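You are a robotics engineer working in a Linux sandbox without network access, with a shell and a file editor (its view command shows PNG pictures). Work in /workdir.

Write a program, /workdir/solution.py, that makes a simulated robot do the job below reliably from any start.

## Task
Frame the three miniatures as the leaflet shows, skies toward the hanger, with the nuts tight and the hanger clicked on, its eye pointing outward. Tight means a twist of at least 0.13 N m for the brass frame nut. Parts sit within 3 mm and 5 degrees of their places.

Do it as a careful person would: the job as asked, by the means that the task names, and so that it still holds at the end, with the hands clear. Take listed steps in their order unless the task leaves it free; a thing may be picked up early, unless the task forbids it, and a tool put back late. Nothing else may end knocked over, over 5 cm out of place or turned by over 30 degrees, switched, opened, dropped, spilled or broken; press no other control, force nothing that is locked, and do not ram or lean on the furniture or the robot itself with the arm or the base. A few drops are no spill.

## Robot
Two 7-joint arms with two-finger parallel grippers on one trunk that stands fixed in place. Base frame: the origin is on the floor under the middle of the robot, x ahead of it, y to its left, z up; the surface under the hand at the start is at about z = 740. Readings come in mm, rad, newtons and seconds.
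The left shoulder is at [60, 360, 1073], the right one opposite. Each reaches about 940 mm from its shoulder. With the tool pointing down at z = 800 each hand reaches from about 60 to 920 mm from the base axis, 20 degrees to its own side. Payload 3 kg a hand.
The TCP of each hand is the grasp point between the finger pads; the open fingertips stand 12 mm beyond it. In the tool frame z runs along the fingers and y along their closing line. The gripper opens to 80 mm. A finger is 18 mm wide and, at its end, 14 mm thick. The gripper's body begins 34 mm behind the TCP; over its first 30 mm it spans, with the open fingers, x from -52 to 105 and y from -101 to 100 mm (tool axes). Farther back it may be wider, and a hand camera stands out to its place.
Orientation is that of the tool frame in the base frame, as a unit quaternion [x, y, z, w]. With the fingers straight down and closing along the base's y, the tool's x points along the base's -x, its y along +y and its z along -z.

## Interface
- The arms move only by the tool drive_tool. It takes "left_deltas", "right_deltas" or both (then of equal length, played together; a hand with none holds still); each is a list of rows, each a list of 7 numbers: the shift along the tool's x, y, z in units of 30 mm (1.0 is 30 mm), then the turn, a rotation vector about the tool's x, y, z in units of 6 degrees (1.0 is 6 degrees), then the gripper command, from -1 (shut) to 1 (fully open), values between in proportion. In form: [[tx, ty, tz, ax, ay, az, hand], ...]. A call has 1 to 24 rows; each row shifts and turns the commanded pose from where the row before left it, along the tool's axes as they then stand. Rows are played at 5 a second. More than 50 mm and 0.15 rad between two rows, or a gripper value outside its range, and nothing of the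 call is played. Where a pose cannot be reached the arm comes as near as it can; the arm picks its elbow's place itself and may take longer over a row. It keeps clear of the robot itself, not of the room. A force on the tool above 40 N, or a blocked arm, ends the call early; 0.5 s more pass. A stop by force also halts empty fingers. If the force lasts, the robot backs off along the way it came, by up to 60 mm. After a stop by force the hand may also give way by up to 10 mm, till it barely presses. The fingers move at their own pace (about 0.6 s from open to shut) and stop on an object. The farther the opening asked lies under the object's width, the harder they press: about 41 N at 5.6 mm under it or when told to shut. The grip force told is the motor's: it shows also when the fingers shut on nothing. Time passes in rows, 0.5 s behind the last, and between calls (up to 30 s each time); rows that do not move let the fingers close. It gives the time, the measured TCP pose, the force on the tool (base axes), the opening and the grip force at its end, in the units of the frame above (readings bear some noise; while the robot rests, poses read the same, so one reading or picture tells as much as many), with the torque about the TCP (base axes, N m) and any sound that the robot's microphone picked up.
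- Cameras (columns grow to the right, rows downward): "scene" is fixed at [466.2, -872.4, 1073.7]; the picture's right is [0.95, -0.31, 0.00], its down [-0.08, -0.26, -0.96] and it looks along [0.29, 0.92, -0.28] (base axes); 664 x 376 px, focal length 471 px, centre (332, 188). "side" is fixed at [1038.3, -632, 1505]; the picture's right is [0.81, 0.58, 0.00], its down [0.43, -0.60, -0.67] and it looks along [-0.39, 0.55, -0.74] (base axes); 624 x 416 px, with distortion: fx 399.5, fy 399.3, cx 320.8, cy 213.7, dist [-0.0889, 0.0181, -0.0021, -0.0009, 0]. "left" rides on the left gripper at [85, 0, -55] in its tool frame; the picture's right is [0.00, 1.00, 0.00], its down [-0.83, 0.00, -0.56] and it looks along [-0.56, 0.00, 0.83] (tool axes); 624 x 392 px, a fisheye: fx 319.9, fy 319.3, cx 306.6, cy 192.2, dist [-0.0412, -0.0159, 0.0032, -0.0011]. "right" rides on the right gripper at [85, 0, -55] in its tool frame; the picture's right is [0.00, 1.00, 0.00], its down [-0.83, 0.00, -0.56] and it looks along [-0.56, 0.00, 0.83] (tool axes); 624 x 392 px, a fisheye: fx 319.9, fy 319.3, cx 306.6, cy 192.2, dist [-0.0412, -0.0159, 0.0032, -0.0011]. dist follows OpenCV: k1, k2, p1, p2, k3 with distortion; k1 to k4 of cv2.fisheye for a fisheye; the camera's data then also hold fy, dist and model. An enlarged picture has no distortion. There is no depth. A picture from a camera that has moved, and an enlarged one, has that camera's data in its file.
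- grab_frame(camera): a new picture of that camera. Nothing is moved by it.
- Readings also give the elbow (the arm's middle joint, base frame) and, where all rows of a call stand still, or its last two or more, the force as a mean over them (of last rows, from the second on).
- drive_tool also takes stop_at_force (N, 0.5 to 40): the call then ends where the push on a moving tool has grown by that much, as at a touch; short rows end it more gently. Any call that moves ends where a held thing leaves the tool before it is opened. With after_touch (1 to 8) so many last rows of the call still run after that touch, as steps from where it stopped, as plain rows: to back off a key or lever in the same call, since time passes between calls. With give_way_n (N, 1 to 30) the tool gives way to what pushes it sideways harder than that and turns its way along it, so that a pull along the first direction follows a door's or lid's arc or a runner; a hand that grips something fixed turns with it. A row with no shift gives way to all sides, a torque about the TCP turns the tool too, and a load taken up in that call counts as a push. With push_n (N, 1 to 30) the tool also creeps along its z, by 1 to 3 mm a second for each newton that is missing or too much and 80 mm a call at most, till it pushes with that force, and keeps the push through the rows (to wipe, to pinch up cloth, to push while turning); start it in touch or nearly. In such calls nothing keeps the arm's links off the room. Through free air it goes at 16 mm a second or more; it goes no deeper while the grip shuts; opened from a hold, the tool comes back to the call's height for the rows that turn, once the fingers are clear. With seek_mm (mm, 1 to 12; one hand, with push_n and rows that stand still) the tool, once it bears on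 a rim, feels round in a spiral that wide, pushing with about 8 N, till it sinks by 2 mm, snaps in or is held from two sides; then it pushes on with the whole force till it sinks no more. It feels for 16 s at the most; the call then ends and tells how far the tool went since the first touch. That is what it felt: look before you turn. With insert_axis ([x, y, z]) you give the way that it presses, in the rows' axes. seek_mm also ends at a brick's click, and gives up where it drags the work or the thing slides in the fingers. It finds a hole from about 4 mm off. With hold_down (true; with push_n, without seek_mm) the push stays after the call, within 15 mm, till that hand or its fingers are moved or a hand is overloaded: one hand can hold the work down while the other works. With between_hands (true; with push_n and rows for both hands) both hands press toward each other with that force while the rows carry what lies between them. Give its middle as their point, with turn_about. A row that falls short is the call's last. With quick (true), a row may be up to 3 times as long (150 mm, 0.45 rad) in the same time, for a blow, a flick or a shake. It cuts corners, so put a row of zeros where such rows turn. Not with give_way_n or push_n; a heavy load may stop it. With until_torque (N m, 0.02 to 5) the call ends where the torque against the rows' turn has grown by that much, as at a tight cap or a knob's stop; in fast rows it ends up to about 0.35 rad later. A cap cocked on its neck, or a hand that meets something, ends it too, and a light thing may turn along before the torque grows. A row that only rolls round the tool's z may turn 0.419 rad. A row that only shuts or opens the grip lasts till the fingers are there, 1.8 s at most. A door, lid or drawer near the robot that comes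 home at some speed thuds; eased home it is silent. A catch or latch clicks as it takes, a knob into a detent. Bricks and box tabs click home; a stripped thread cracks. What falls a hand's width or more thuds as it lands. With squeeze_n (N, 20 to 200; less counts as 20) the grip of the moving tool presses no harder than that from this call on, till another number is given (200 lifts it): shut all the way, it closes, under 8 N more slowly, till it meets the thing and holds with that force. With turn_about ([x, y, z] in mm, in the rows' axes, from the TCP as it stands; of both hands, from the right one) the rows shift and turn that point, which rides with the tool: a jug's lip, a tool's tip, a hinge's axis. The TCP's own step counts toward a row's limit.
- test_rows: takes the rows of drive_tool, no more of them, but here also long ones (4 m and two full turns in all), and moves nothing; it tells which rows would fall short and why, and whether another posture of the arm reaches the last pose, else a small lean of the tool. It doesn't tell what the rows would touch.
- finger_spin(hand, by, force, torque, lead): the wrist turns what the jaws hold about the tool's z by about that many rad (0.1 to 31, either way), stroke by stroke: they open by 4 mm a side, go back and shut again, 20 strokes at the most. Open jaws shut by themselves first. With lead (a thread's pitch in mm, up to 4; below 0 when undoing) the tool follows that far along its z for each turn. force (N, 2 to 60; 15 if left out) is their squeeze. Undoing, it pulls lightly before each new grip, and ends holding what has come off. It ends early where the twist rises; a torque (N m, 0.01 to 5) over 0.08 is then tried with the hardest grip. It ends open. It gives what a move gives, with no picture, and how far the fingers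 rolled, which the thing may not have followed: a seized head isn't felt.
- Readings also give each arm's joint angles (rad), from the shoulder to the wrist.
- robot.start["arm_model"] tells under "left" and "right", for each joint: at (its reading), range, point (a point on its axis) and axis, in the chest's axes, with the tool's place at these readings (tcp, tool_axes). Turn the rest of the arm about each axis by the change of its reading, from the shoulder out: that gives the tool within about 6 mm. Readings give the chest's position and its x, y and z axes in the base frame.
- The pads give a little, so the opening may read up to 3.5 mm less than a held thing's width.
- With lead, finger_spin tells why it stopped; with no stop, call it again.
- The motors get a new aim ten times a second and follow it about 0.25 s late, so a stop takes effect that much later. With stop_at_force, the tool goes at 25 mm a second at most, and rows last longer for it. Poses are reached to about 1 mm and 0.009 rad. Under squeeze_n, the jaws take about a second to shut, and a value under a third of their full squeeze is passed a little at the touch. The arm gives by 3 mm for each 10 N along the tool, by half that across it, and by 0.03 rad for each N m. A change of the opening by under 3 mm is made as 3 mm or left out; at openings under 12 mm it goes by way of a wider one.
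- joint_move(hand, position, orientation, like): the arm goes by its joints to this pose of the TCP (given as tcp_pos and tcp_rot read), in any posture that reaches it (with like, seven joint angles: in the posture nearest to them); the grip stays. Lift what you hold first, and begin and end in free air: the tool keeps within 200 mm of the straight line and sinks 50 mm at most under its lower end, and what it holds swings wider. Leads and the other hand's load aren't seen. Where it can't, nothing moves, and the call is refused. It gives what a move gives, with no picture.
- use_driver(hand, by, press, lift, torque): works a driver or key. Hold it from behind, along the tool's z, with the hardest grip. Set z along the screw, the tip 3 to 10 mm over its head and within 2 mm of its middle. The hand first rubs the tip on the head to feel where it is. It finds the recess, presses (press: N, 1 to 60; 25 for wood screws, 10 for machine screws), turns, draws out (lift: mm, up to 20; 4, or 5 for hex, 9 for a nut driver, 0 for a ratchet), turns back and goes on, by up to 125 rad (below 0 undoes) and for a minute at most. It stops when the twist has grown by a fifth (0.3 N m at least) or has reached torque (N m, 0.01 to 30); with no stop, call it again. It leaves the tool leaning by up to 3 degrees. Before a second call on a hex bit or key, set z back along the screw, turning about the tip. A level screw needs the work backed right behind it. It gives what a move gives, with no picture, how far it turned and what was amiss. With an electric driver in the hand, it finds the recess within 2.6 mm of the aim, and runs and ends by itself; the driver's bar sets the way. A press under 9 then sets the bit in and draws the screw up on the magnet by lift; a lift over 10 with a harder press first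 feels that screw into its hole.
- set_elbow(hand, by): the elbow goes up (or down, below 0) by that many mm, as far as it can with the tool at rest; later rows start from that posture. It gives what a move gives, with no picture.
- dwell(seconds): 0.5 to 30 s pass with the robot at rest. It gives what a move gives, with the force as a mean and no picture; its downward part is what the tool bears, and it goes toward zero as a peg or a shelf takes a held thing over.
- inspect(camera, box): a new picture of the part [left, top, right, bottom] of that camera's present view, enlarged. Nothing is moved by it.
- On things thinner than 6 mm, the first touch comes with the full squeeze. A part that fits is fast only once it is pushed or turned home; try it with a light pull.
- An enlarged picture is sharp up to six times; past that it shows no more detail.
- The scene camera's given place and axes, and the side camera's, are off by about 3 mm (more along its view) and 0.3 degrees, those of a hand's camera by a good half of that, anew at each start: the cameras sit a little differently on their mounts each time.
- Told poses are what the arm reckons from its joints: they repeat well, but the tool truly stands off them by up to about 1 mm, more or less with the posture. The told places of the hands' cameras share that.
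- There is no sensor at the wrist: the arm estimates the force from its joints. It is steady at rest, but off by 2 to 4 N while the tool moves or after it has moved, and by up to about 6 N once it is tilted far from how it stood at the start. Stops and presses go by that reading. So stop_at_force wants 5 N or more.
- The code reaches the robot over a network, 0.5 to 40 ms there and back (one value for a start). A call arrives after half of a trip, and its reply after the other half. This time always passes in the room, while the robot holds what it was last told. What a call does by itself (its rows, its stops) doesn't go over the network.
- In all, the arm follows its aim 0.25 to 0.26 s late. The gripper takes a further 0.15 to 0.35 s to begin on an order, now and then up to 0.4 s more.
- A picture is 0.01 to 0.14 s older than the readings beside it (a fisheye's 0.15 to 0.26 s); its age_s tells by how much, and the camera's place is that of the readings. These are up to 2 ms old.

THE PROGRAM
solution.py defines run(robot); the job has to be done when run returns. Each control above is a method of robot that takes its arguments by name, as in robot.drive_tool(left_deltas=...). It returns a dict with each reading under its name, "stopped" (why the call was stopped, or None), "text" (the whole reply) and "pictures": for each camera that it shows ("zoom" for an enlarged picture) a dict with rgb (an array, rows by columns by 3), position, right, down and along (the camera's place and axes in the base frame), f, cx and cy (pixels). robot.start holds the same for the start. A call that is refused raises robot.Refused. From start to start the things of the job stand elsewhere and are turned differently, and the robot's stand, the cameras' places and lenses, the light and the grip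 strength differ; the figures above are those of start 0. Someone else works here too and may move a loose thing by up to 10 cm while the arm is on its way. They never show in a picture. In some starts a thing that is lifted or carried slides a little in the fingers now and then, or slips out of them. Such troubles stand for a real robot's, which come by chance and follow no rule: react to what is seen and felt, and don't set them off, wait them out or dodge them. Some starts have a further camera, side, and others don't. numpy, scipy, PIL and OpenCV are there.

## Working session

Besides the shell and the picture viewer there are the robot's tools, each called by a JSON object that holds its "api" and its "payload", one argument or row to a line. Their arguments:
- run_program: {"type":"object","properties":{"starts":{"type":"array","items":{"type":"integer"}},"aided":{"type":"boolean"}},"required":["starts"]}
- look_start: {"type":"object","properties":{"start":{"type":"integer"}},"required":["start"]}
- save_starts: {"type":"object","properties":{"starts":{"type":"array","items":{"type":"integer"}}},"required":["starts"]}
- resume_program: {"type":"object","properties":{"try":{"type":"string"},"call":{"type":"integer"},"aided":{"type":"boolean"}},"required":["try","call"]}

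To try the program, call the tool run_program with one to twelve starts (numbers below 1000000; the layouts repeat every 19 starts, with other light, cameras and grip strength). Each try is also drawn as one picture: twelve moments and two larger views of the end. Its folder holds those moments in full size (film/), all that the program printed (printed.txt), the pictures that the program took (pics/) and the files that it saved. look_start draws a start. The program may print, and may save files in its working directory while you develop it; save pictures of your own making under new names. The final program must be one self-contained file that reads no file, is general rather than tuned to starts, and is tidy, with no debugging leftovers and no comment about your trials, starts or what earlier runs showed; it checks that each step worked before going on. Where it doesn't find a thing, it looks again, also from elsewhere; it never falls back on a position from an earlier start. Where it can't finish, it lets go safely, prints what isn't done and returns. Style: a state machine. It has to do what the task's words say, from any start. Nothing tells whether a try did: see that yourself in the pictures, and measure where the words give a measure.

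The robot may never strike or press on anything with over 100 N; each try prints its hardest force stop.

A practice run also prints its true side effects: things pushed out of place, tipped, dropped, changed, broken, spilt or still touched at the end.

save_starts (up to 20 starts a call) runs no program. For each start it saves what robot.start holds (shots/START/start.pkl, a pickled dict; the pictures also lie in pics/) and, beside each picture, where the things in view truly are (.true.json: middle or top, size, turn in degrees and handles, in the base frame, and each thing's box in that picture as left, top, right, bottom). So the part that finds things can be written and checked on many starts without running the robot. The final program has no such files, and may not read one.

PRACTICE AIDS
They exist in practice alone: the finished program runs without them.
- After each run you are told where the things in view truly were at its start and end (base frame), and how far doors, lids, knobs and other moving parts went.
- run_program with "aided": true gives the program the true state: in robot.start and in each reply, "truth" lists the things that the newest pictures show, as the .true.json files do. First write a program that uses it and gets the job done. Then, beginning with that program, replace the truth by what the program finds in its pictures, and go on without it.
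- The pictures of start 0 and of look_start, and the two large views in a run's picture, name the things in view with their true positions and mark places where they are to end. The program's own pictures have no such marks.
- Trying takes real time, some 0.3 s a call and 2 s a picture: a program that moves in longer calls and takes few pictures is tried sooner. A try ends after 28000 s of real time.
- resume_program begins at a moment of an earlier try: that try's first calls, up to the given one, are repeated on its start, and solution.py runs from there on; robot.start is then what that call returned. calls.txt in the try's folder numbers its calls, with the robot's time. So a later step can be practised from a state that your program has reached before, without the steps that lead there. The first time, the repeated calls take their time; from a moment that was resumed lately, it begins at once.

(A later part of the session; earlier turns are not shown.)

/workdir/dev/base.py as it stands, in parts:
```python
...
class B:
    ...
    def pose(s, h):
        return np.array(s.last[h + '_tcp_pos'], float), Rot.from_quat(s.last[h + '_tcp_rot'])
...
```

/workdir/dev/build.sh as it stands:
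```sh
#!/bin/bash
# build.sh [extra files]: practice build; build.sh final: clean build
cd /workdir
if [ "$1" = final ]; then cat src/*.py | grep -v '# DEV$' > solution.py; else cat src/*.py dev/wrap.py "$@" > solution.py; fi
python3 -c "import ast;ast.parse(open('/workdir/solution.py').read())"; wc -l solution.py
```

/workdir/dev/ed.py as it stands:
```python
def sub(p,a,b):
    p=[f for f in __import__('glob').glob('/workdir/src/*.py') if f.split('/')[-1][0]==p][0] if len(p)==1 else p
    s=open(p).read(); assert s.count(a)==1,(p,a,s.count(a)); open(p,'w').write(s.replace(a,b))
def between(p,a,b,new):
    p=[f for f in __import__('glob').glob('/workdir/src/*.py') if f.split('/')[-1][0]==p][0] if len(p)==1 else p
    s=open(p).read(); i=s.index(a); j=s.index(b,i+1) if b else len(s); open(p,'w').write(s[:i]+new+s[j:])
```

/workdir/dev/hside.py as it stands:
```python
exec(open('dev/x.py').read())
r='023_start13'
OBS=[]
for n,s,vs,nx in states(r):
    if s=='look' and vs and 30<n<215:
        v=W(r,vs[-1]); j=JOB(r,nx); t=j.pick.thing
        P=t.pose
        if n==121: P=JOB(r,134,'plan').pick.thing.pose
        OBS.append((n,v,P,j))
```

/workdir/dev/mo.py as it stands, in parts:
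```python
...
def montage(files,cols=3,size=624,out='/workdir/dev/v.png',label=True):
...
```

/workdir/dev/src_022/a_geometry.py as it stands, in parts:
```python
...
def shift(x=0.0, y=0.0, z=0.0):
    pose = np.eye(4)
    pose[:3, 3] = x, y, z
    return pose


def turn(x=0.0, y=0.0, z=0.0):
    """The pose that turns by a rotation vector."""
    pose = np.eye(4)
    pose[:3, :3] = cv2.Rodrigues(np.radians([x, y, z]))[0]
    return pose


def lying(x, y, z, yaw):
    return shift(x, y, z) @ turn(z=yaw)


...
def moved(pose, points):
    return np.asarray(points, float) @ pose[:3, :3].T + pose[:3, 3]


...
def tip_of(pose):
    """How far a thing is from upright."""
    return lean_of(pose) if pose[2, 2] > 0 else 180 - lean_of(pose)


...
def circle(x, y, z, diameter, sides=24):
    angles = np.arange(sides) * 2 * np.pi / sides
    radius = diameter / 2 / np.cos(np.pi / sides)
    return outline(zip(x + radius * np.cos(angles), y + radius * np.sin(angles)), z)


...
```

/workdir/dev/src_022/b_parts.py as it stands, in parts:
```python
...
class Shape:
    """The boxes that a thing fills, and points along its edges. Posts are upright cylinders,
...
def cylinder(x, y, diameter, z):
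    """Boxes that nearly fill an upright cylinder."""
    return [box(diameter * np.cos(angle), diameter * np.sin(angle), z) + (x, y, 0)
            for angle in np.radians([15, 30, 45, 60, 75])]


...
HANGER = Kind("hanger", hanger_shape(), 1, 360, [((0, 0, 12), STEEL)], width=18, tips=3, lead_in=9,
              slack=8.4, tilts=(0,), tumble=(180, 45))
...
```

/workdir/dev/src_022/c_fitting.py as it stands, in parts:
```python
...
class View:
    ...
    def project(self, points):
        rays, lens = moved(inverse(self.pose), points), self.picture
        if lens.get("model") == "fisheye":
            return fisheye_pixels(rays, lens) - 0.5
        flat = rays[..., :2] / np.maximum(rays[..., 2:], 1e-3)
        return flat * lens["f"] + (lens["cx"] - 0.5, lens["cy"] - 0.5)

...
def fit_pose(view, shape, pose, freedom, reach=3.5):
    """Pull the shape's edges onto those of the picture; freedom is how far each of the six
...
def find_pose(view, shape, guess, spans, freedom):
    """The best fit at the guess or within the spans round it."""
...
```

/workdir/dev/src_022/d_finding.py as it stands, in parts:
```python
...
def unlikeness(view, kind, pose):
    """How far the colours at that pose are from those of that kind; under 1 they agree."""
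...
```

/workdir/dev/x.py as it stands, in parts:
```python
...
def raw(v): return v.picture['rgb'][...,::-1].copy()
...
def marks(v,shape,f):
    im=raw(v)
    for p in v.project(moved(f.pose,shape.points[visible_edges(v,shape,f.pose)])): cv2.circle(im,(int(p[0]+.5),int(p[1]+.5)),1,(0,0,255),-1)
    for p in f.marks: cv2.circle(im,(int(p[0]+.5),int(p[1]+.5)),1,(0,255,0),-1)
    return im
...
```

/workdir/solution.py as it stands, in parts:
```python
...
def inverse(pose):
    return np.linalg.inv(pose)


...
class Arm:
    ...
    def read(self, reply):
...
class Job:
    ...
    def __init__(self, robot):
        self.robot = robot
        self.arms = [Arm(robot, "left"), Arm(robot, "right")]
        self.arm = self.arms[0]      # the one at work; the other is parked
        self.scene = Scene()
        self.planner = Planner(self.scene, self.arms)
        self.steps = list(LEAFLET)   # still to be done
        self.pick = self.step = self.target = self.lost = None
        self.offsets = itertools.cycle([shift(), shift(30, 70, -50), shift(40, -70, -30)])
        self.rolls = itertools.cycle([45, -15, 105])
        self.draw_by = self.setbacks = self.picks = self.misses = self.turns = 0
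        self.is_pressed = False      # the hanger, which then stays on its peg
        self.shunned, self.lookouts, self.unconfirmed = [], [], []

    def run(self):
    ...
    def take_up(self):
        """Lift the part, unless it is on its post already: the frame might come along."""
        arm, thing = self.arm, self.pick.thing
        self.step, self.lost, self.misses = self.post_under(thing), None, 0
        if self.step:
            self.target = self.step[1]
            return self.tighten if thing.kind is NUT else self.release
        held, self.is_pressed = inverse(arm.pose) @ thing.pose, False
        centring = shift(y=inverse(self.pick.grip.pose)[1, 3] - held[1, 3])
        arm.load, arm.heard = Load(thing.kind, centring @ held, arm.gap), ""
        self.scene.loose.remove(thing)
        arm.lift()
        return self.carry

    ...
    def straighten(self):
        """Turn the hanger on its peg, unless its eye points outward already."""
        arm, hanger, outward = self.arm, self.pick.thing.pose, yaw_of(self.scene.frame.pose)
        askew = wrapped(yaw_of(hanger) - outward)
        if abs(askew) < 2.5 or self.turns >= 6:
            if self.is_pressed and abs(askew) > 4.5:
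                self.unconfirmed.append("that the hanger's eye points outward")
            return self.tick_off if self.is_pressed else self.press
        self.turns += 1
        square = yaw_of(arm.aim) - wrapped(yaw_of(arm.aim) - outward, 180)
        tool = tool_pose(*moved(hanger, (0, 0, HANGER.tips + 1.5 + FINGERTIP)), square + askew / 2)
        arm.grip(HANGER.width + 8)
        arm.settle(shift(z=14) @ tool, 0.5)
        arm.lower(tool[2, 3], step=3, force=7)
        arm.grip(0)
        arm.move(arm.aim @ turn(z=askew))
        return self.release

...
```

```bash
cd /workdir && cat > /tmp/e1.py <<'EOF'
exec(open('dev/ed.py').read())
sub('g','''        """Turn the hanger on its peg, unless its eye points outward already."""
''','''        """Turn the hanger on its peg till its eye points outward; once pressed home, it is locked."""
''')
sub('g','''        if abs(askew) < 2.5 or self.turns >= 6:
            if self.is_pressed and abs(askew) > 4.5:
                self.unconfirmed.append("that the hanger's eye points outward")
            return self.tick_off if self.is_pressed else self.press
''','''        if self.is_pressed:
            if abs(askew) > 4.5:
                self.unconfirmed.append("that the hanger's eye points outward")
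            return self.tick_off
        if abs(askew) < 2.5 or self.turns >= 6:
            return self.press
''')
sub('g','''        held, self.is_pressed = inverse(arm.pose) @ thing.pose, False
''','''        self.is_pressed = False
        held = inverse(arm.pose) @ thing.pose
''')
EOF
python3 /tmp/e1.py && dev/build.sh final && cp -r src dev/src_024a && cp solution.py dev/solution_024a.py; cat dev/x.py; cat dev/wrap.py; cat dev/e13.py; cat dev/thang.py; ls runs | tail -30
```

```text
2059 solution.py
import sys,pickle,glob,time,functools,os; sys.path.insert(0,'/workdir/dev')
for f in sorted(glob.glob('/workdir/src/*.py')): exec(compile(open(f).read(),f,'exec'))
from mo import montage
def log(*a): print(*[round(float(x),2) if isinstance(x,float) else x for x in a])
np.set_printoptions(precision=2,suppress=True,linewidth=170)
_w=open('/workdir/dev/w.py').read(); exec(_w[_w.index('def L(f)'):_w.index('def bundle')])
@functools.cache
def corr(run,hand):
    p=L(f'{run}/fin80_{hand}' if run.startswith('006') else f'{run}/fin{hand}')
    v=View(p,p['mount']); sh=finger_shape(p['gap'])
    P=search_pose(v,sh,np.eye(4),[6,6,6,0,0,0]); P=search_pose(v,sh,P,[1,1,1,0,0,0]); f=fit_pose(v,sh,P,[2,2,2,.2,.2,.2],4)
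    assert f.support>.7,(run,hand,f.support)
    return inverse(p['mount'])@inverse(f.pose)@p['mount']
def V(n):
    p=L(n); return View(p,camera_pose(p)@corr(n.split('/')[0],p['hand']),[(p['tool'],hand_blockers(p['gap']))])
def bundle(make,par,free,obs,iters=4,prior=1.0,reach=3.0):
    p0=dict(par)
    for it in range(iters):
        sh=make(par); A=np.eye(len(free))/prior**2; b=-A@np.array([par[k]-p0[k] for k in free]); sup=[]; D=[]
        for k in free:
            d=make({**par,k:par[k]+1e-3}).points
            D.append(d if d.shape==sh.points.shape else 2*sh.points-make({**par,k:par[k]-1e-3}).points)
        for o in obs:
            v,pose,fr=o[:3]; f=fit_pose(v,sh,pose,fr,reach); sup.append(f.support); o[3:]=[f]
            ch=visible_edges(v,sh,f.pose); px,n,m=edge_geometry(v,sh,f.pose,ch); off,s=edge_offsets(v,px,n,reach)
            Jp=np.einsum('pk,pkj->pj',n,m); Jg=np.stack([((v.project(moved(f.pose,d[ch]))-px)*n).sum(1)*1e3 for d in D],1)
            w=s*np.clip(1-(off/(reach*1.2 if it<iters-2 else reach*.7))**2,0,1)**2
            H=Jp.T@(Jp*w[:,None])+np.diag(1/np.maximum(fr,1e-3)**2); C=Jp.T@(Jg*w[:,None])
            A+=Jg.T@(Jg*w[:,None])-C.T@np.linalg.solve(H,C); b+=Jg.T@(w*off)
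        for k,x in zip(free,np.linalg.solve(A,b)): par[k]+=float(x)
    print({k:round(par[k],2) for k in free},'support',np.mean(sup).round(2),np.min(sup).round(2))
    return make(par)
def near_truth(v,name):
    c=[t for t in v.picture['truth'] if t['name'].endswith(name)]; tcp=v.picture['tool'][:3,3]
    t=min(c,key=lambda t:np.hypot(*(t['centre']-tcp)[:2]))
    P=lying(*t['centre'][:2],t['foot_top_z'][0],t['yaw']+90*(name!='rail'))
    return P@shift(-15) if name=='back' else P
R7=[f'007_start{s}' for s in (15,34,53,72)]; R8=[f'008_start{s}' for s in (15,34,53)]; R6=[f'006_start{s}' for s in S10]
def search_pose(v,sh,P,spans): return search_poses(v,sh,P,np.array(spans,float),1)[0]
def survey_views(r):
    out=[]
    for h in ('left','right'):
        vs=[V(f'{r}/sv_{h}{i}') for i in range(4)]; note_table_tints(vs)
        out+=vs
    return out
def true_things(T):
    out=[]
    for t in T:
        k=[k for k in KINDS if k.name.split()[0] in t['name'].split()[0:1] and 'mini' in k.name or t['name'].endswith(k.name) or (t['name']=='frame back' and k is FRAME)][0]
        out.append(Thing(k,lying(*t['centre'][:2],t['foot_top_z'][0],t['yaw']+90*(k is not RAIL))@shift(-15*(k is FRAME)),None))
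    return out
def top_image(top,things=()):
    im=np.zeros((*top.source.shape,3),np.uint8)
    for i,v in enumerate(top.views): m=top.source==i; im[m]=sample(v.picture['rgb'],v.project(top.points))[m]
    for t in things:
        q=moved(t.pose,t.kind.shape.points); q=t.eye+(q-t.eye)*((754-t.eye[2])/(q[:,2:]-t.eye[2]))
        for a,b in np.round((q[::3,:2]-top.points[0,0,:2])/1.5).astype(int):
            if 0<=a<im.shape[0] and 0<=b<im.shape[1]: im[a,b]=(255,0,255)
    return im[::-1,::-1,::-1].copy()
_w=open('/workdir/dev/wrap.py').read(); exec(_w[_w.index('def kind_named'):_w.index('def log(')]+_w[_w.index('def restore'):_w.index('_picture =')])
def W(run,n):
    p=pickle.load(open(f'/workdir/runs/{run}/ck/{n:04d}.view','rb')); p['rgb']=cv2.imdecode(p['jpg'],1)
    return View(p,camera_pose(p)@p['error'],[(p['tool'],hand_blockers(p['gap']))],p['tint'])
def views(run): return sorted(int(f[-9:-5]) for f in glob.glob(f'/workdir/runs/{run}/ck/*.view'))
def states(run):
    S=[l.split()[:2] for l in open(f'/workdir/runs/{run}/log.txt') if l[0].isdigit()]; vs=views(run)
    return [(int(n),s,[v for v in vs if int(n)<v<=int(m)],f'{int(m):04d}_{t}') for (n,s),(m,t) in zip(S,S[1:])]
def JOB(run,n,s=None): return restore(f'/workdir/runs/{run}/ck/{n:04d}_{s}.pkl' if s else f'/workdir/runs/{run}/ck/{n}.pkl')
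def raw(v): return v.picture['rgb'][...,::-1].copy()
def drops(runs):
    out=[]
    for r in runs:
        for l in open(f'/workdir/runs/{r}/log.txt'):
            if 'DROP' in l: n,ns,P=eval(l.split('DROP')[1]); out.append((r,kind_named(n),ns,np.array(P)))
    return out
R17=[os.path.basename(d) for d in sorted(glob.glob('/workdir/runs/017_*'))]
def marks(v,shape,f):
    im=raw(v)
    for p in v.project(moved(f.pose,shape.points[visible_edges(v,shape,f.pose)])): cv2.circle(im,(int(p[0]+.5),int(p[1]+.5)),1,(0,0,255),-1)
    for p in f.marks: cv2.circle(im,(int(p[0]+.5),int(p[1]+.5)),1,(0,255,0),-1)
    return im
def before(r,n):
    S=states(r); i=[k for k,s in enumerate(S) if n in s[2]][0]; return JOB(r,S[i-1][3])
@functools.cache
def rack_of(r):
    f=f'/tmp/rack_{r}.npy'
    if not os.path.exists(f):
        st=[s for s in states(r) if s[1]=='survey'][0]; vs=[W(r,n) for n in st[2]]; note_table_tints(vs[:4]); note_table_tints(vs[4:])
        np.save(f,TopView(vs).rack_under([t for t in JOB(r,st[3]).scene.loose if t.kind in FLATS]).pose)
    return Thing(RACK,np.load(f))
def PJ(r,n):
    j=JOB(r,n,'plan')
    if not getattr(j.scene,'rack',None): j.scene.rack=rack_of(r)
    if not hasattr(j.scene,'doubted'): j.scene.doubted=[]
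    return j
R19=[os.path.basename(d) for d in sorted(glob.glob('/workdir/runs/019_*'))]


# ---- practice wrapper
import pickle, time, os, lzma, traceback
np.set_printoptions(precision=2, suppress=True, linewidth=200)
def kind_named(n): return [k for k in (*KINDS, RACK) if k.name == n][0]
class _P(pickle.Pickler):
    def persistent_id(s, o):
        if isinstance(o, Kind): return ('kind', o.name)
        if isinstance(o, Proxy): return ('robot', 0)
        if isinstance(o, type) and globals().get(o.__name__) is o and o.__name__ in ('Job','Arm','Scene','Planner','Thing','Load','Pick','Grip','Step','Fit'): return ('cls', o.__name__)
class _U(pickle.Unpickler):
    def persistent_load(s, p): return kind_named(p[1]) if p[0] == 'kind' else globals()[p[1]] if p[0] == 'cls' else DEV.get('robot')
DEV = {}
class Proxy:
    def __init__(s, r): s.r = r; s.start = s.last = r.start; s.Refused = r.Refused; s.n = 0
    def __getattr__(s, name):
        def call(**kw):
            s.n += 1; rep = getattr(s.r, name)(**kw)
            if rep.get('truth'): DEV['truth'] = rep['truth']
            if 'left_tcp_pos' not in rep: return rep
            s.last = rep
            ex = ' | '.join(l for l in s.last['text'].split('\n') if not l.startswith(('left_', 'right_', 'chest', 'time:', 'left joints', 'right joints')))
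            h = kw.get('hand') or kw.get('camera') or ('left' if 'left_deltas' in kw else 'right')
            if h in ('left', 'right'): print(s.n, name, h, s.last[h + '_tcp_pos'], s.last[h + '_ft_force'], s.last[h + '_torque'], s.last[h + '_finger_gap'], 'q', np.round(np.degrees(s.last[h + '_joint angles'][:3])).astype(int).tolist(), ex[:300], file=DEV['calls'], flush=True)
            return s.last
        return call
def log(*a):
    print('  ', *[round(float(x), 2) if isinstance(x, (float, np.floating)) else x for x in a], file=DEV.get('log'), flush=True)
def checkpoint(job, state):
    n = DEV['robot'].n
    print(f'{n} {state.__name__} [{20 - len(job.steps)}] t={DEV["robot"].last["time"]:.0f} real={time.time() - DEV["t0"]:.0f}', file=DEV['log'], flush=True)
    room = job.scene.room; lens = [a.lens for a in job.arms]
    for a in job.arms: a.lens = {**a.lens, 'rgb': np.zeros((*a.lens['rgb'].shape[:2], 0))}
    clutter, job.scene.clutter = job.scene.clutter, None
    if room is not None: job.scene.room = cv2.imencode('.png', np.minimum(room, 40).astype(np.uint8))[1]
    with open(f'ck/{n:04d}_{state.__name__}.pkl', 'wb') as f: _P(f).dump(job)
    job.scene.room, job.scene.clutter = room, clutter
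    if 'hook' in globals(): hook(job, state)
    if time.time() - DEV['t0'] > 6300 and state.__name__ in ('plan', 'recover', 'seek'): raise RuntimeError('time cap')
def restore(path):
    job = _U(open(path, 'rb')).load()
    if job.scene.room is not None: job.scene.room = cv2.imdecode(job.scene.room, 0).astype(np.float32)
    if job.scene.room is not None: job.scene.clutter = TopView.points[::4, ::4][job.scene.room[::4, ::4] == 0] - (0, 0, 2)
    return job
_picture = Arm.picture
def _pic(s, points=None):
    p = _picture(s, points)
    pickle.dump(dict({k: v for k, v in p.items() if k != 'rgb'}, tool=s.pose, gap=s.gap, hand=s.name, mount=s.mount, error=s.mount_error, tint=s.table_tint, truth=DEV.get('truth'),
                     jpg=cv2.imencode('.webp', p['rgb'], [cv2.IMWRITE_WEBP_QUALITY, 101])[1]), open(f'ck/{DEV["robot"].n:04d}.view', 'wb'))
    return p
Arm.picture = _pic
def run(robot):
    os.makedirs('ck', exist_ok=True)
    DEV.update(robot=Proxy(robot), log=open('log.txt', 'w'), calls=open('log_calls.txt', 'w'), t0=time.time())
    if globals().get('RESUME'):
        job = restore(RESUME); fresh = Job.__new__(Job)
        job.prepare = None; del job.prepare
        Job.prepare = getattr(Job, RESUME.split('/')[-1][5:-4])
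        if 'patch' in globals(): patch(job)
    else: job = Job(DEV['robot'])
    try:
        job.run()
        if 'after' in globals(): after(job)
    except Exception as e:
        traceback.print_exc(file=DEV['log']); print('CRASH', repr(e)[:200])
_play = Arm.play
def play(self, poses, **options):
    if 'rng' not in DEV:
        DEV['rng'] = np.random.default_rng(int(abs(self.robot.start['left_tcp_pos'][0] * 10 + self.robot.start['right_tcp_pos'][1] * 1000)) + SEED)
    rng = DEV['rng']
    if not self.load or options or rng.random() > len(poses) * RATE.get(self.load.kind.name, RATE['']) or DEV.get('dropped') == DEV['seated']:
        return _play(self, poses, **options)
    DEV['dropped'] = DEV['seated']
    j = int(rng.integers(0, len(poses)))
    while j > 16: _play(self, poses[:8]); poses = poses[8:]; j -= 8
    rows = []; poses = (poses + poses[-1:] * 3)[:j + 4]
    for n, pose in enumerate(poses):
        step, self.aim = inverse(self.aim) @ pose, pose
        rows.append(np.r_[step[:3, 3] / 30, rotation_vector(step) / 6, -1 if n < j else min(1, 2 * (self.load.gap + 5) / OPEN - 1)].tolist())
    log('INJECT', self.load.kind.name)
    self.read(self.robot.drive_tool(**{f'{self.name}_deltas': rows}))
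    return _play(self, [self.aim] * 2)
Arm.play = play
def hook(job, state): DEV['seated'] = len(job.scene.seated)
SEED, RATE = 1, {'': 0.0055, 'hanger': 0.006, 'nut': 0.003, 'bar': 0.003, 'rail': 0.004, 'pane': 0.005}
exec(open('dev/x.py').read())
import json
def PV(p):
    d=json.load(open(p[:-3]+'json')); d['rgb']=cv2.imread(p)[...,::-1].copy()
    return View(d,camera_pose(d))
def pics(d): return sorted(glob.glob(d+'/pics/*.png'),key=lambda p:int(p.split('/')[-1].split('_')[0]))
END={100:(670,98,0),101:(718.5,151,0),102:(681,50,0),103:(649,202,1),104:(687,82,-5),105:(674.5,69,192),106:(694.5,100,2),107:(718,152,0),108:(614,201,-1.4),109:(716,152,-1),110:(651.5,0.5,0),111:(584,88,7)}
if __name__=='__main__':
  ims=[]
  for s,(x,y,a) in END.items():
    P=pics(f'runs/022_start{s}'); full,zoom=PV(P[-2]),PV(P[-1])
    ff=find_pose(full,frame_with(LEAFLET,Shape.joined).shape,lying(x,y,742,a),(6,6,3,0,0,2),(3,3,2,.4,.4,1))
    place=ff.pose@LEAFLET[-1][1]
    sc=Scene(); sc.frame=Thing(FRAME,ff.pose); sc.seated=LEAFLET[:-1]; zoom.blockers+=sc.blockers()
    out=[]
    for off,span in ((0,0),(0,16),(8,16),(-8,16)):
        f=find_pose(zoom,HANGER.shape,place@turn(z=off),(1.5,1.5,0,0,0,span),(1,1,1,1,1,HANGER.swing/2)); m=inverse(place)@f.pose
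        out.append(f'{f.support:.2f} {np.round(m[:3,3],1)} {yaw_of(m):.1f}')
        if (off,span)==(0,16): ims.append(marks(zoom,HANGER.shape,f))
    print(s,round(ff.support,2),' | '.join(out))
  montage(ims,4,400)
021_start10
021_start13
021_start15
021_start17
021_start18
021_start2
021_start4
021_start5
021_start7
021_start9
022_start100
022_start101
022_start102
022_start103
022_start104
022_start105
022_start106
022_start107
022_start108
022_start109
022_start110
022_start111
023_start1
023_start10
023_start13
023_start16
023_start18
023_start3
023_start5
023_start9
```

```bash
cd /workdir && grep -v "^settle\|^frame" runs/023_start13/printed.txt | cut -c1-210 | head -120
```

```text
Setback: the hanger slipped out of the fingers.
Setback: the hanger is not where it was seen.
Setback: the fingers landed on something beside the hanger.
Setback: the hanger is not where it was seen.
Setback: the hanger is not where it was seen.
Setback: the hanger is not where it was seen.
Setback: the work makes no headway.
Setback: the hanger is not where it was seen.
Setback: the hanger is not where it was seen.
Setback: the hanger is not where it was seen.
Setback: no hand can get at the hanger.
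Setback: the hanger is not where it was seen.
Setback: the hanger is not where it was seen.
Setback: the hanger is not where it was seen.
Not done: hanger
```

```bash
cd /workdir && grep -v "settle\|frame" runs/023_start13/log.txt | cut -c1-170 | head -90; cat > /tmp/h1.py <<'EOF'
exec(open('dev/hside.py').read())
ims=[]
for n,v,P,j in OBS:
    im=raw(v); cv2.putText(im,str(n),(5,25),0,0.9,(0,0,255),2); ims.append(im)
    print(n, P[:3,3], round(tip_of(P)), P[2,:3], v.size)
montage(ims,4,420)
EOF
OMP_NUM_THREADS=1 python3 -W ignore /tmp/h1.py
```

```text
0 prepare [0] t=0 real=0
   calibrate left 0.96 [0.23 1.02 1.83] [-0.09 -0.05 -0.03]
   calibrate right 0.96 [-0.15  0.26  1.6 ] [ 0.15  0.04 -0.09]
4 survey [0] t=6 real=10
   survey 0.91 ('fram', 624, 200, 743, 0, 0.91) ('nut', 611, 4, 741, 0, 1.15) ('nut', 488, -117, 741, 0, 1.14) ('nut', 564, -309, 741, 0, 1.13) ('nut', 746, -99, 741, 0, 
   rack 0.7 [563.5  509.71 740.  ] 0.13 [-0.81 -0.79] 0.06
22 plan [0] t=34 real=96
   pick right hanger [821.12 -73.51 758.5 ] 6.8 16.0 687.53 0.8 None
22 look [19] t=34 real=96
   examine hanger 0.9 [ 1.92  0.45 -0.87] [825.45 -72.54 740.92] 0.06
25 grasp [19] t=64 real=120
   grasp 30 [-0.15  0.04 -0.63] 
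30 take_up [19] t=72 real=126
31 carry [19] t=74 real=128
31 set_down [19] t=74 real=128
   SETBACK the hanger slipped out of the fingers
32 recover [19] t=76 real=131
34 seek [19] t=79 real=133
   examine hanger 0.67 [ 0.68 -0.27 12.6 ] [698.98 -46.51 749.21] 91.93
   examine hanger 0.85 [ 1.54 16.61  0.39] [698.73 -46.21 748.66] 90.04
38 plan [19] t=82 real=211
   pick left hanger [704.26 -37.54 759.45] -67.13 16.0 639.64 0.8 None
38 look [19] t=82 real=213
   examine hanger 0.46 [-0.7  -0.69  0.4 ] [697.72 -46.21 748.98] 90.3
   SETBACK the hanger is not where it was seen
41 recover [19] t=132 real=249
42 seek [19] t=151 real=254
   examine hanger 0.36 [ 0.37 -0.32  4.11] [700.98 -34.51 753.86] 75.77
   examine hanger 0.34 [-3.09  0.78  0.43] [699.8  -35.47 753.79] 84.71
   examine hanger 0.4 [10.6   1.34 -4.68] [701.1  -36.04 750.93] 77.22
47 seek [19] t=153 real=337
   examine hanger 0.72 [-1.28  7.11  0.45] [698.05 -46.18 748.35] 89.62
   examine hanger 0.78 [-4.53 -3.99  0.12] [698.49 -46.17 747.86] 89.98
   examine hanger 0.67 [-19.49   2.19  -2.71] [697.85 -48.65 750.76] 89.18
52 plan [19] t=221 real=417
   pick right hanger [704.25 -35.68 755.32] 112.89 32.0 662.66 0.8 None
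52 look [19] t=221 real=417
   unwind [ -9.51 -21.2  -15.99 151.72  -7.62  48.82 -19.48]
   examine hanger 0.68 [ 0.56 -0.73  1.11] [698.54 -44.94 748.62] 91.29
56 grasp [19] t=290 real=445
   grasp 40.3 [0.3  0.1  2.69] stopped in row 2 (ri
   SETBACK the fingers landed on something beside the hanger
60 recover [19] t=310 real=454
61 seek [19] t=312 real=456
   examine hanger 0.78 [-0.6   5.3   0.07] [698.91 -46.18 748.83] 89.48
   examine hanger 0.81 [1.91 3.62 2.8 ] [698.66 -46.49 749.64] 90.86
65 plan [19] t=317 real=513
   pick right hanger [704.97 -37.35 773.67] 104.51 0.0 640.06 0.8 [-12.5   21.65]
65 look [19] t=317 real=513
   examine hanger 0.73 [0.24 0.1  1.29] [698.4  -45.2  749.54] 90.83
67 shove [19] t=360 real=539
72 seek [19] t=385 real=553
   examine hanger 0.6 [-0.95 -1.65 -7.68] [686.92 -23.53 747.64] 57.37
   examine hanger 0.69 [ 0.32  2.2  15.13] [686.8  -30.18 759.26] 177.83
   examine hanger 0.49 [ 0.91 -5.55 -0.42] [730.95  30.92 745.49] 52.99
77 plan [19] t=388 real=632
   pick right hanger [696.07 -28.4  762.14] 107.16 16.0 631.82 0.8 None
77 look [19] t=388 real=634
   examine hanger 0.54 [ 0.12 -2.67  5.12] [686.16 -27.79 754.05] 179.39
   SETBACK the hanger is not where it was seen
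79 recover [19] t=448 real=660
80 seek [19] t=466 real=670
   examine hanger 0.8 [-0.43  0.45 15.1 ] [685.34 -28.67 755.11] 179.35
83 plan [19] t=471 real=703
   pick left hanger [694.49 -26.23 758.22] -79.93 16.0 633.33 0.8 None
83 look [19] t=471 real=704
   unwind [ 12.78 -25.9  -38.5  151.2  -20.28  51.11 -10.03]
   examine hanger 0.59 [ 0.07 -0.45  1.67] [685.35 -28.23 753.43] 179.18
   SETBACK the hanger is not where it was seen
87 recover [19] t=506 real=730
88 seek [19] t=524 real=738
   examine hanger 0.78 [-0.26  0.36 13.16] [684.59 -28.23 755.11] 179.2
   examine hanger 0.78 [ 0.04 -0.18 -0.4 ] [684.65 -28.38 754.74] 179.26
   examine hanger 0.76 [ 1.64 -0.69  2.47] [684.66 -28.29 754.94] 179.15
93 plan [19] t=527 real=842
   pick right hanger [693.94 -26.75 767.39] 10.33 0.0 636.08 0.8 [ 0. 25.]
93 look [19] t=527 real=842
   examine hanger 0.78 [ 1.3   0.73 -0.18] [686.06 -28.86 754.94] 179.28
96 shove [19] t=606 real=873
101 seek [19] t=636 real=885
   examine hanger 0.82 [0.77 2.16 2.32] [685.77  -4.5  754.87] 179.33
104 plan [19] t=640 real=924
   pick left hanger [694.74  -1.56 757.97] -77.32 16.0 620.76 0.8 None
104 look [19] t=640 real=924
   examine hanger 0.62 [-0.67 -0.13  1.14] [685.08  -4.51 753.73] 179.37
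109 grasp [19] t=683 real=955
   grasp 40.3 [-0.1   0.05 -0.45] 
114 take_up [19] t=709 real=964
115 carry [19] t=711 real=965
115 set_down [19] t=711 real=965
38 [698.73 -46.21 748.66] 90 [ 0.43 -0.9  -0.  ] [624 624]
52 [698.54 -44.94 748.62] 91 [-0.03 -1.   -0.02] [624 624]
65 [698.4  -45.2  749.54] 91 [ 0.06 -1.   -0.01] [624 624]
77 [686.8  -30.18 759.26] 178 [-0.    0.04 -1.  ] [624 624]
83 [685.34 -28.67 755.11] 179 [ 0.01  0.01 -1.  ] [624 624]
93 [686.06 -28.86 754.94] 179 [ 0.01  0.   -1.  ] [624 624]
104 [685.08  -4.51 753.73] 179 [ 0.    0.01 -1.  ] [624 624]
121 [475.11 -94.73 749.17] 91 [ 0.07 -1.   -0.02] [624 624]
129 [475.11 -94.73 749.17] 91 [ 0.07 -1.   -0.02] [624 624]
134 [475.13 -94.32 748.57] 91 [-0.06 -1.   -0.02] [624 624]
157 [475.01 -94.68 749.82] 91 [ 0.05 -1.   -0.02] [624 624]
170 [ 496.51 -108.07  749.12] 91 [ 0.1  -0.99 -0.01] [624 624]
190 [ 496.34 -107.95  749.26] 90 [ 0.08 -1.   -0.01] [624 624]
208 [ 498.29 -108.55  745.19] 91 [-0.08 -1.   -0.02] [624 624]
210 [ 496.06 -107.24  749.17] 91 [ 0.07 -1.   -0.02] [624 624]
212 [ 496.06 -107.24  749.17] 91 [ 0.07 -1.   -0.02] [624 624]
```

View /workdir/dev/v.png

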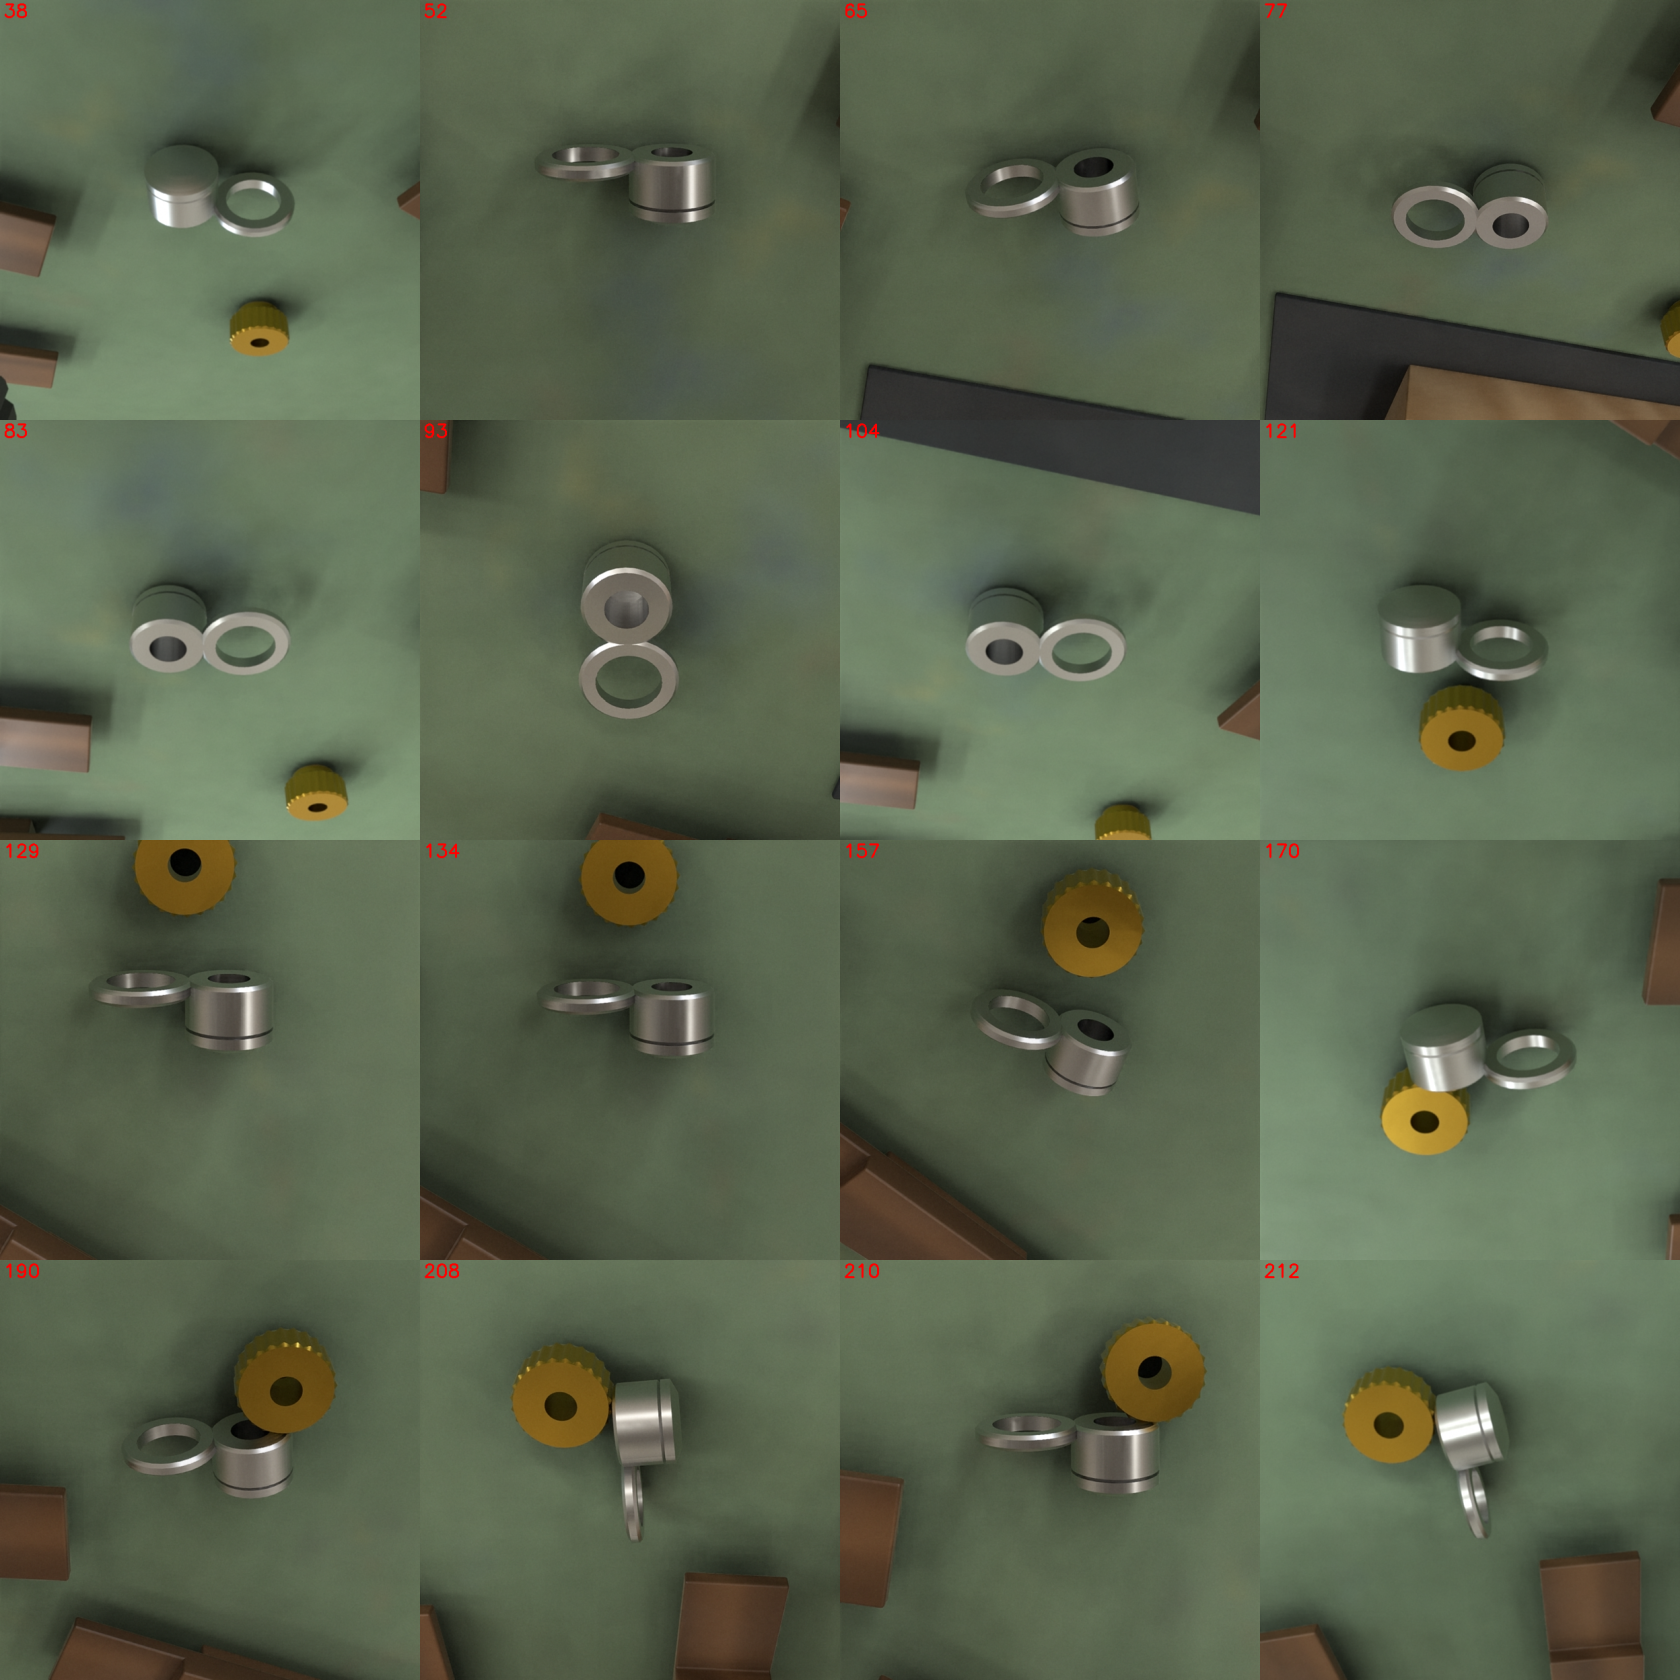

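```bash
cd /workdir && cat > /tmp/h2.py <<'EOF'
exec(open('dev/hside.py').read())
def make(p):
    cap = circle(0,0,p['top'],p['dtop'],48)+circle(0,0,p['gr'],18,32)+circle(0,0,0,p['dbot'],48)+circle(0,0,0,p['hole'])
    eye = sum((circle(p['ex'],0,z,p['eo'],48)+circle(p['ex'],0,z,p['ei'],36) for z in (p['e0'],p['e1'])),[])
    solids=cylinder(0,0,17.9,(1,p['top']-.2))+cylinder(0,0,16,(0,p['top']))+cylinder(p['ex'],0,19,(p['e0'],p['e1']))
    return Shape(solids,cap+eye,[(0,0,18,1,11)],1)
par=dict(top=12,dtop=18,gr=9.2,dbot=16.9,hole=8.6,ex=18,eo=19.6,ei=13.85,e0=0,e1=3)
sh=make(par)
obs=[];ims=[]
for n,v,P,j in OBS:
    if n in (170,190,210): continue
    if n==208: P=OBS[-1][2]
    best=None
    for yaw in (0,-12,12,-24,24):
      for dz in (0,-4):
        f=find_pose(v,sh,shift(z=dz)@P@turn(z=yaw),(3,3,3,0,0,6),(2,2,2,3,3,4))
        if best is None or f.support>best.support: best=f
    old=fit_pose(v,HANGER.shape,best.pose,(1,1,1,1,1,1))
    up=lying(*moved(best.pose,(0,0,6)),0)@shift(z=-5)
    print(n,round(best.support,2),round(old.support,2),best.pose[:3,3],best.pose[2,:3],'unl',round(unlikeness(v,HANGER,best.pose),2),round(unlikeness(v,HANGER,up),2))
    obs.append([v,best.pose,(2,2,2,3,3,4)]); 
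    c=v.project(moved(best.pose,(9,0,5))).astype(int); im=marks(v,sh,best); ims.append(im[max(0,c[1]-150):c[1]+150,max(0,c[0]-170):c[0]+170])
pickle.dump([o[1] for o in obs],open('/tmp/hposes.pkl','wb'))
montage(ims,4,420)
EOF
time OMP_NUM_THREADS=1 python3 -W ignore /tmp/h2.py
```

```text
38 0.72 0.83 [697.67 -45.97 749.25] [ 0.08 -1.   -0.  ] unl 1.38 0.32
52 0.74 0.72 [698.61 -45.18 749.59] [ 0.08 -1.    0.  ] unl 0.32 0.3
65 0.74 0.77 [698.44 -45.31 749.65] [ 0.09 -1.    0.01] unl 0.32 0.34
77 0.73 0.72 [686.11 -27.65 753.94] [ 0.  0. -1.] unl 1.44 0.08
83 0.74 0.71 [685.33 -28.16 753.62] [ 0.   -0.01 -1.  ] unl 1.28 0.15
93 0.72 0.77 [686.32 -28.79 754.75] [-0.01  0.   -1.  ] unl 0.37 0.09
104 0.75 0.78 [685.07  -4.65 753.68] [ 0.   -0.01 -1.  ] unl 1.32 0.15
121 0.82 0.88 [474.41 -95.74 748.58] [ 0.09 -1.    0.  ] unl 1.68 0.35
129 0.73 0.73 [475.13 -94.85 749.6 ] [ 0.08 -1.    0.  ] unl 0.27 0.32
134 0.66 0.69 [475.23 -94.48 749.37] [ 0.09 -1.    0.  ] unl 0.27 0.3
157 0.73 0.77 [475.02 -94.7  749.8 ] [ 0.08 -1.    0.01] unl 0.35 0.25
208 0.73 0.73 [ 495.99 -108.59  749.98] [ 0.07 -1.   -0.  ] unl 1.38 0.32
212 0.64 0.77 [ 494.8  -108.14  750.03] [ 0.07 -1.    0.  ] unl 1.77 0.35
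real	0m52.883s
user	0m49.458s
sys	0m5.889s
```

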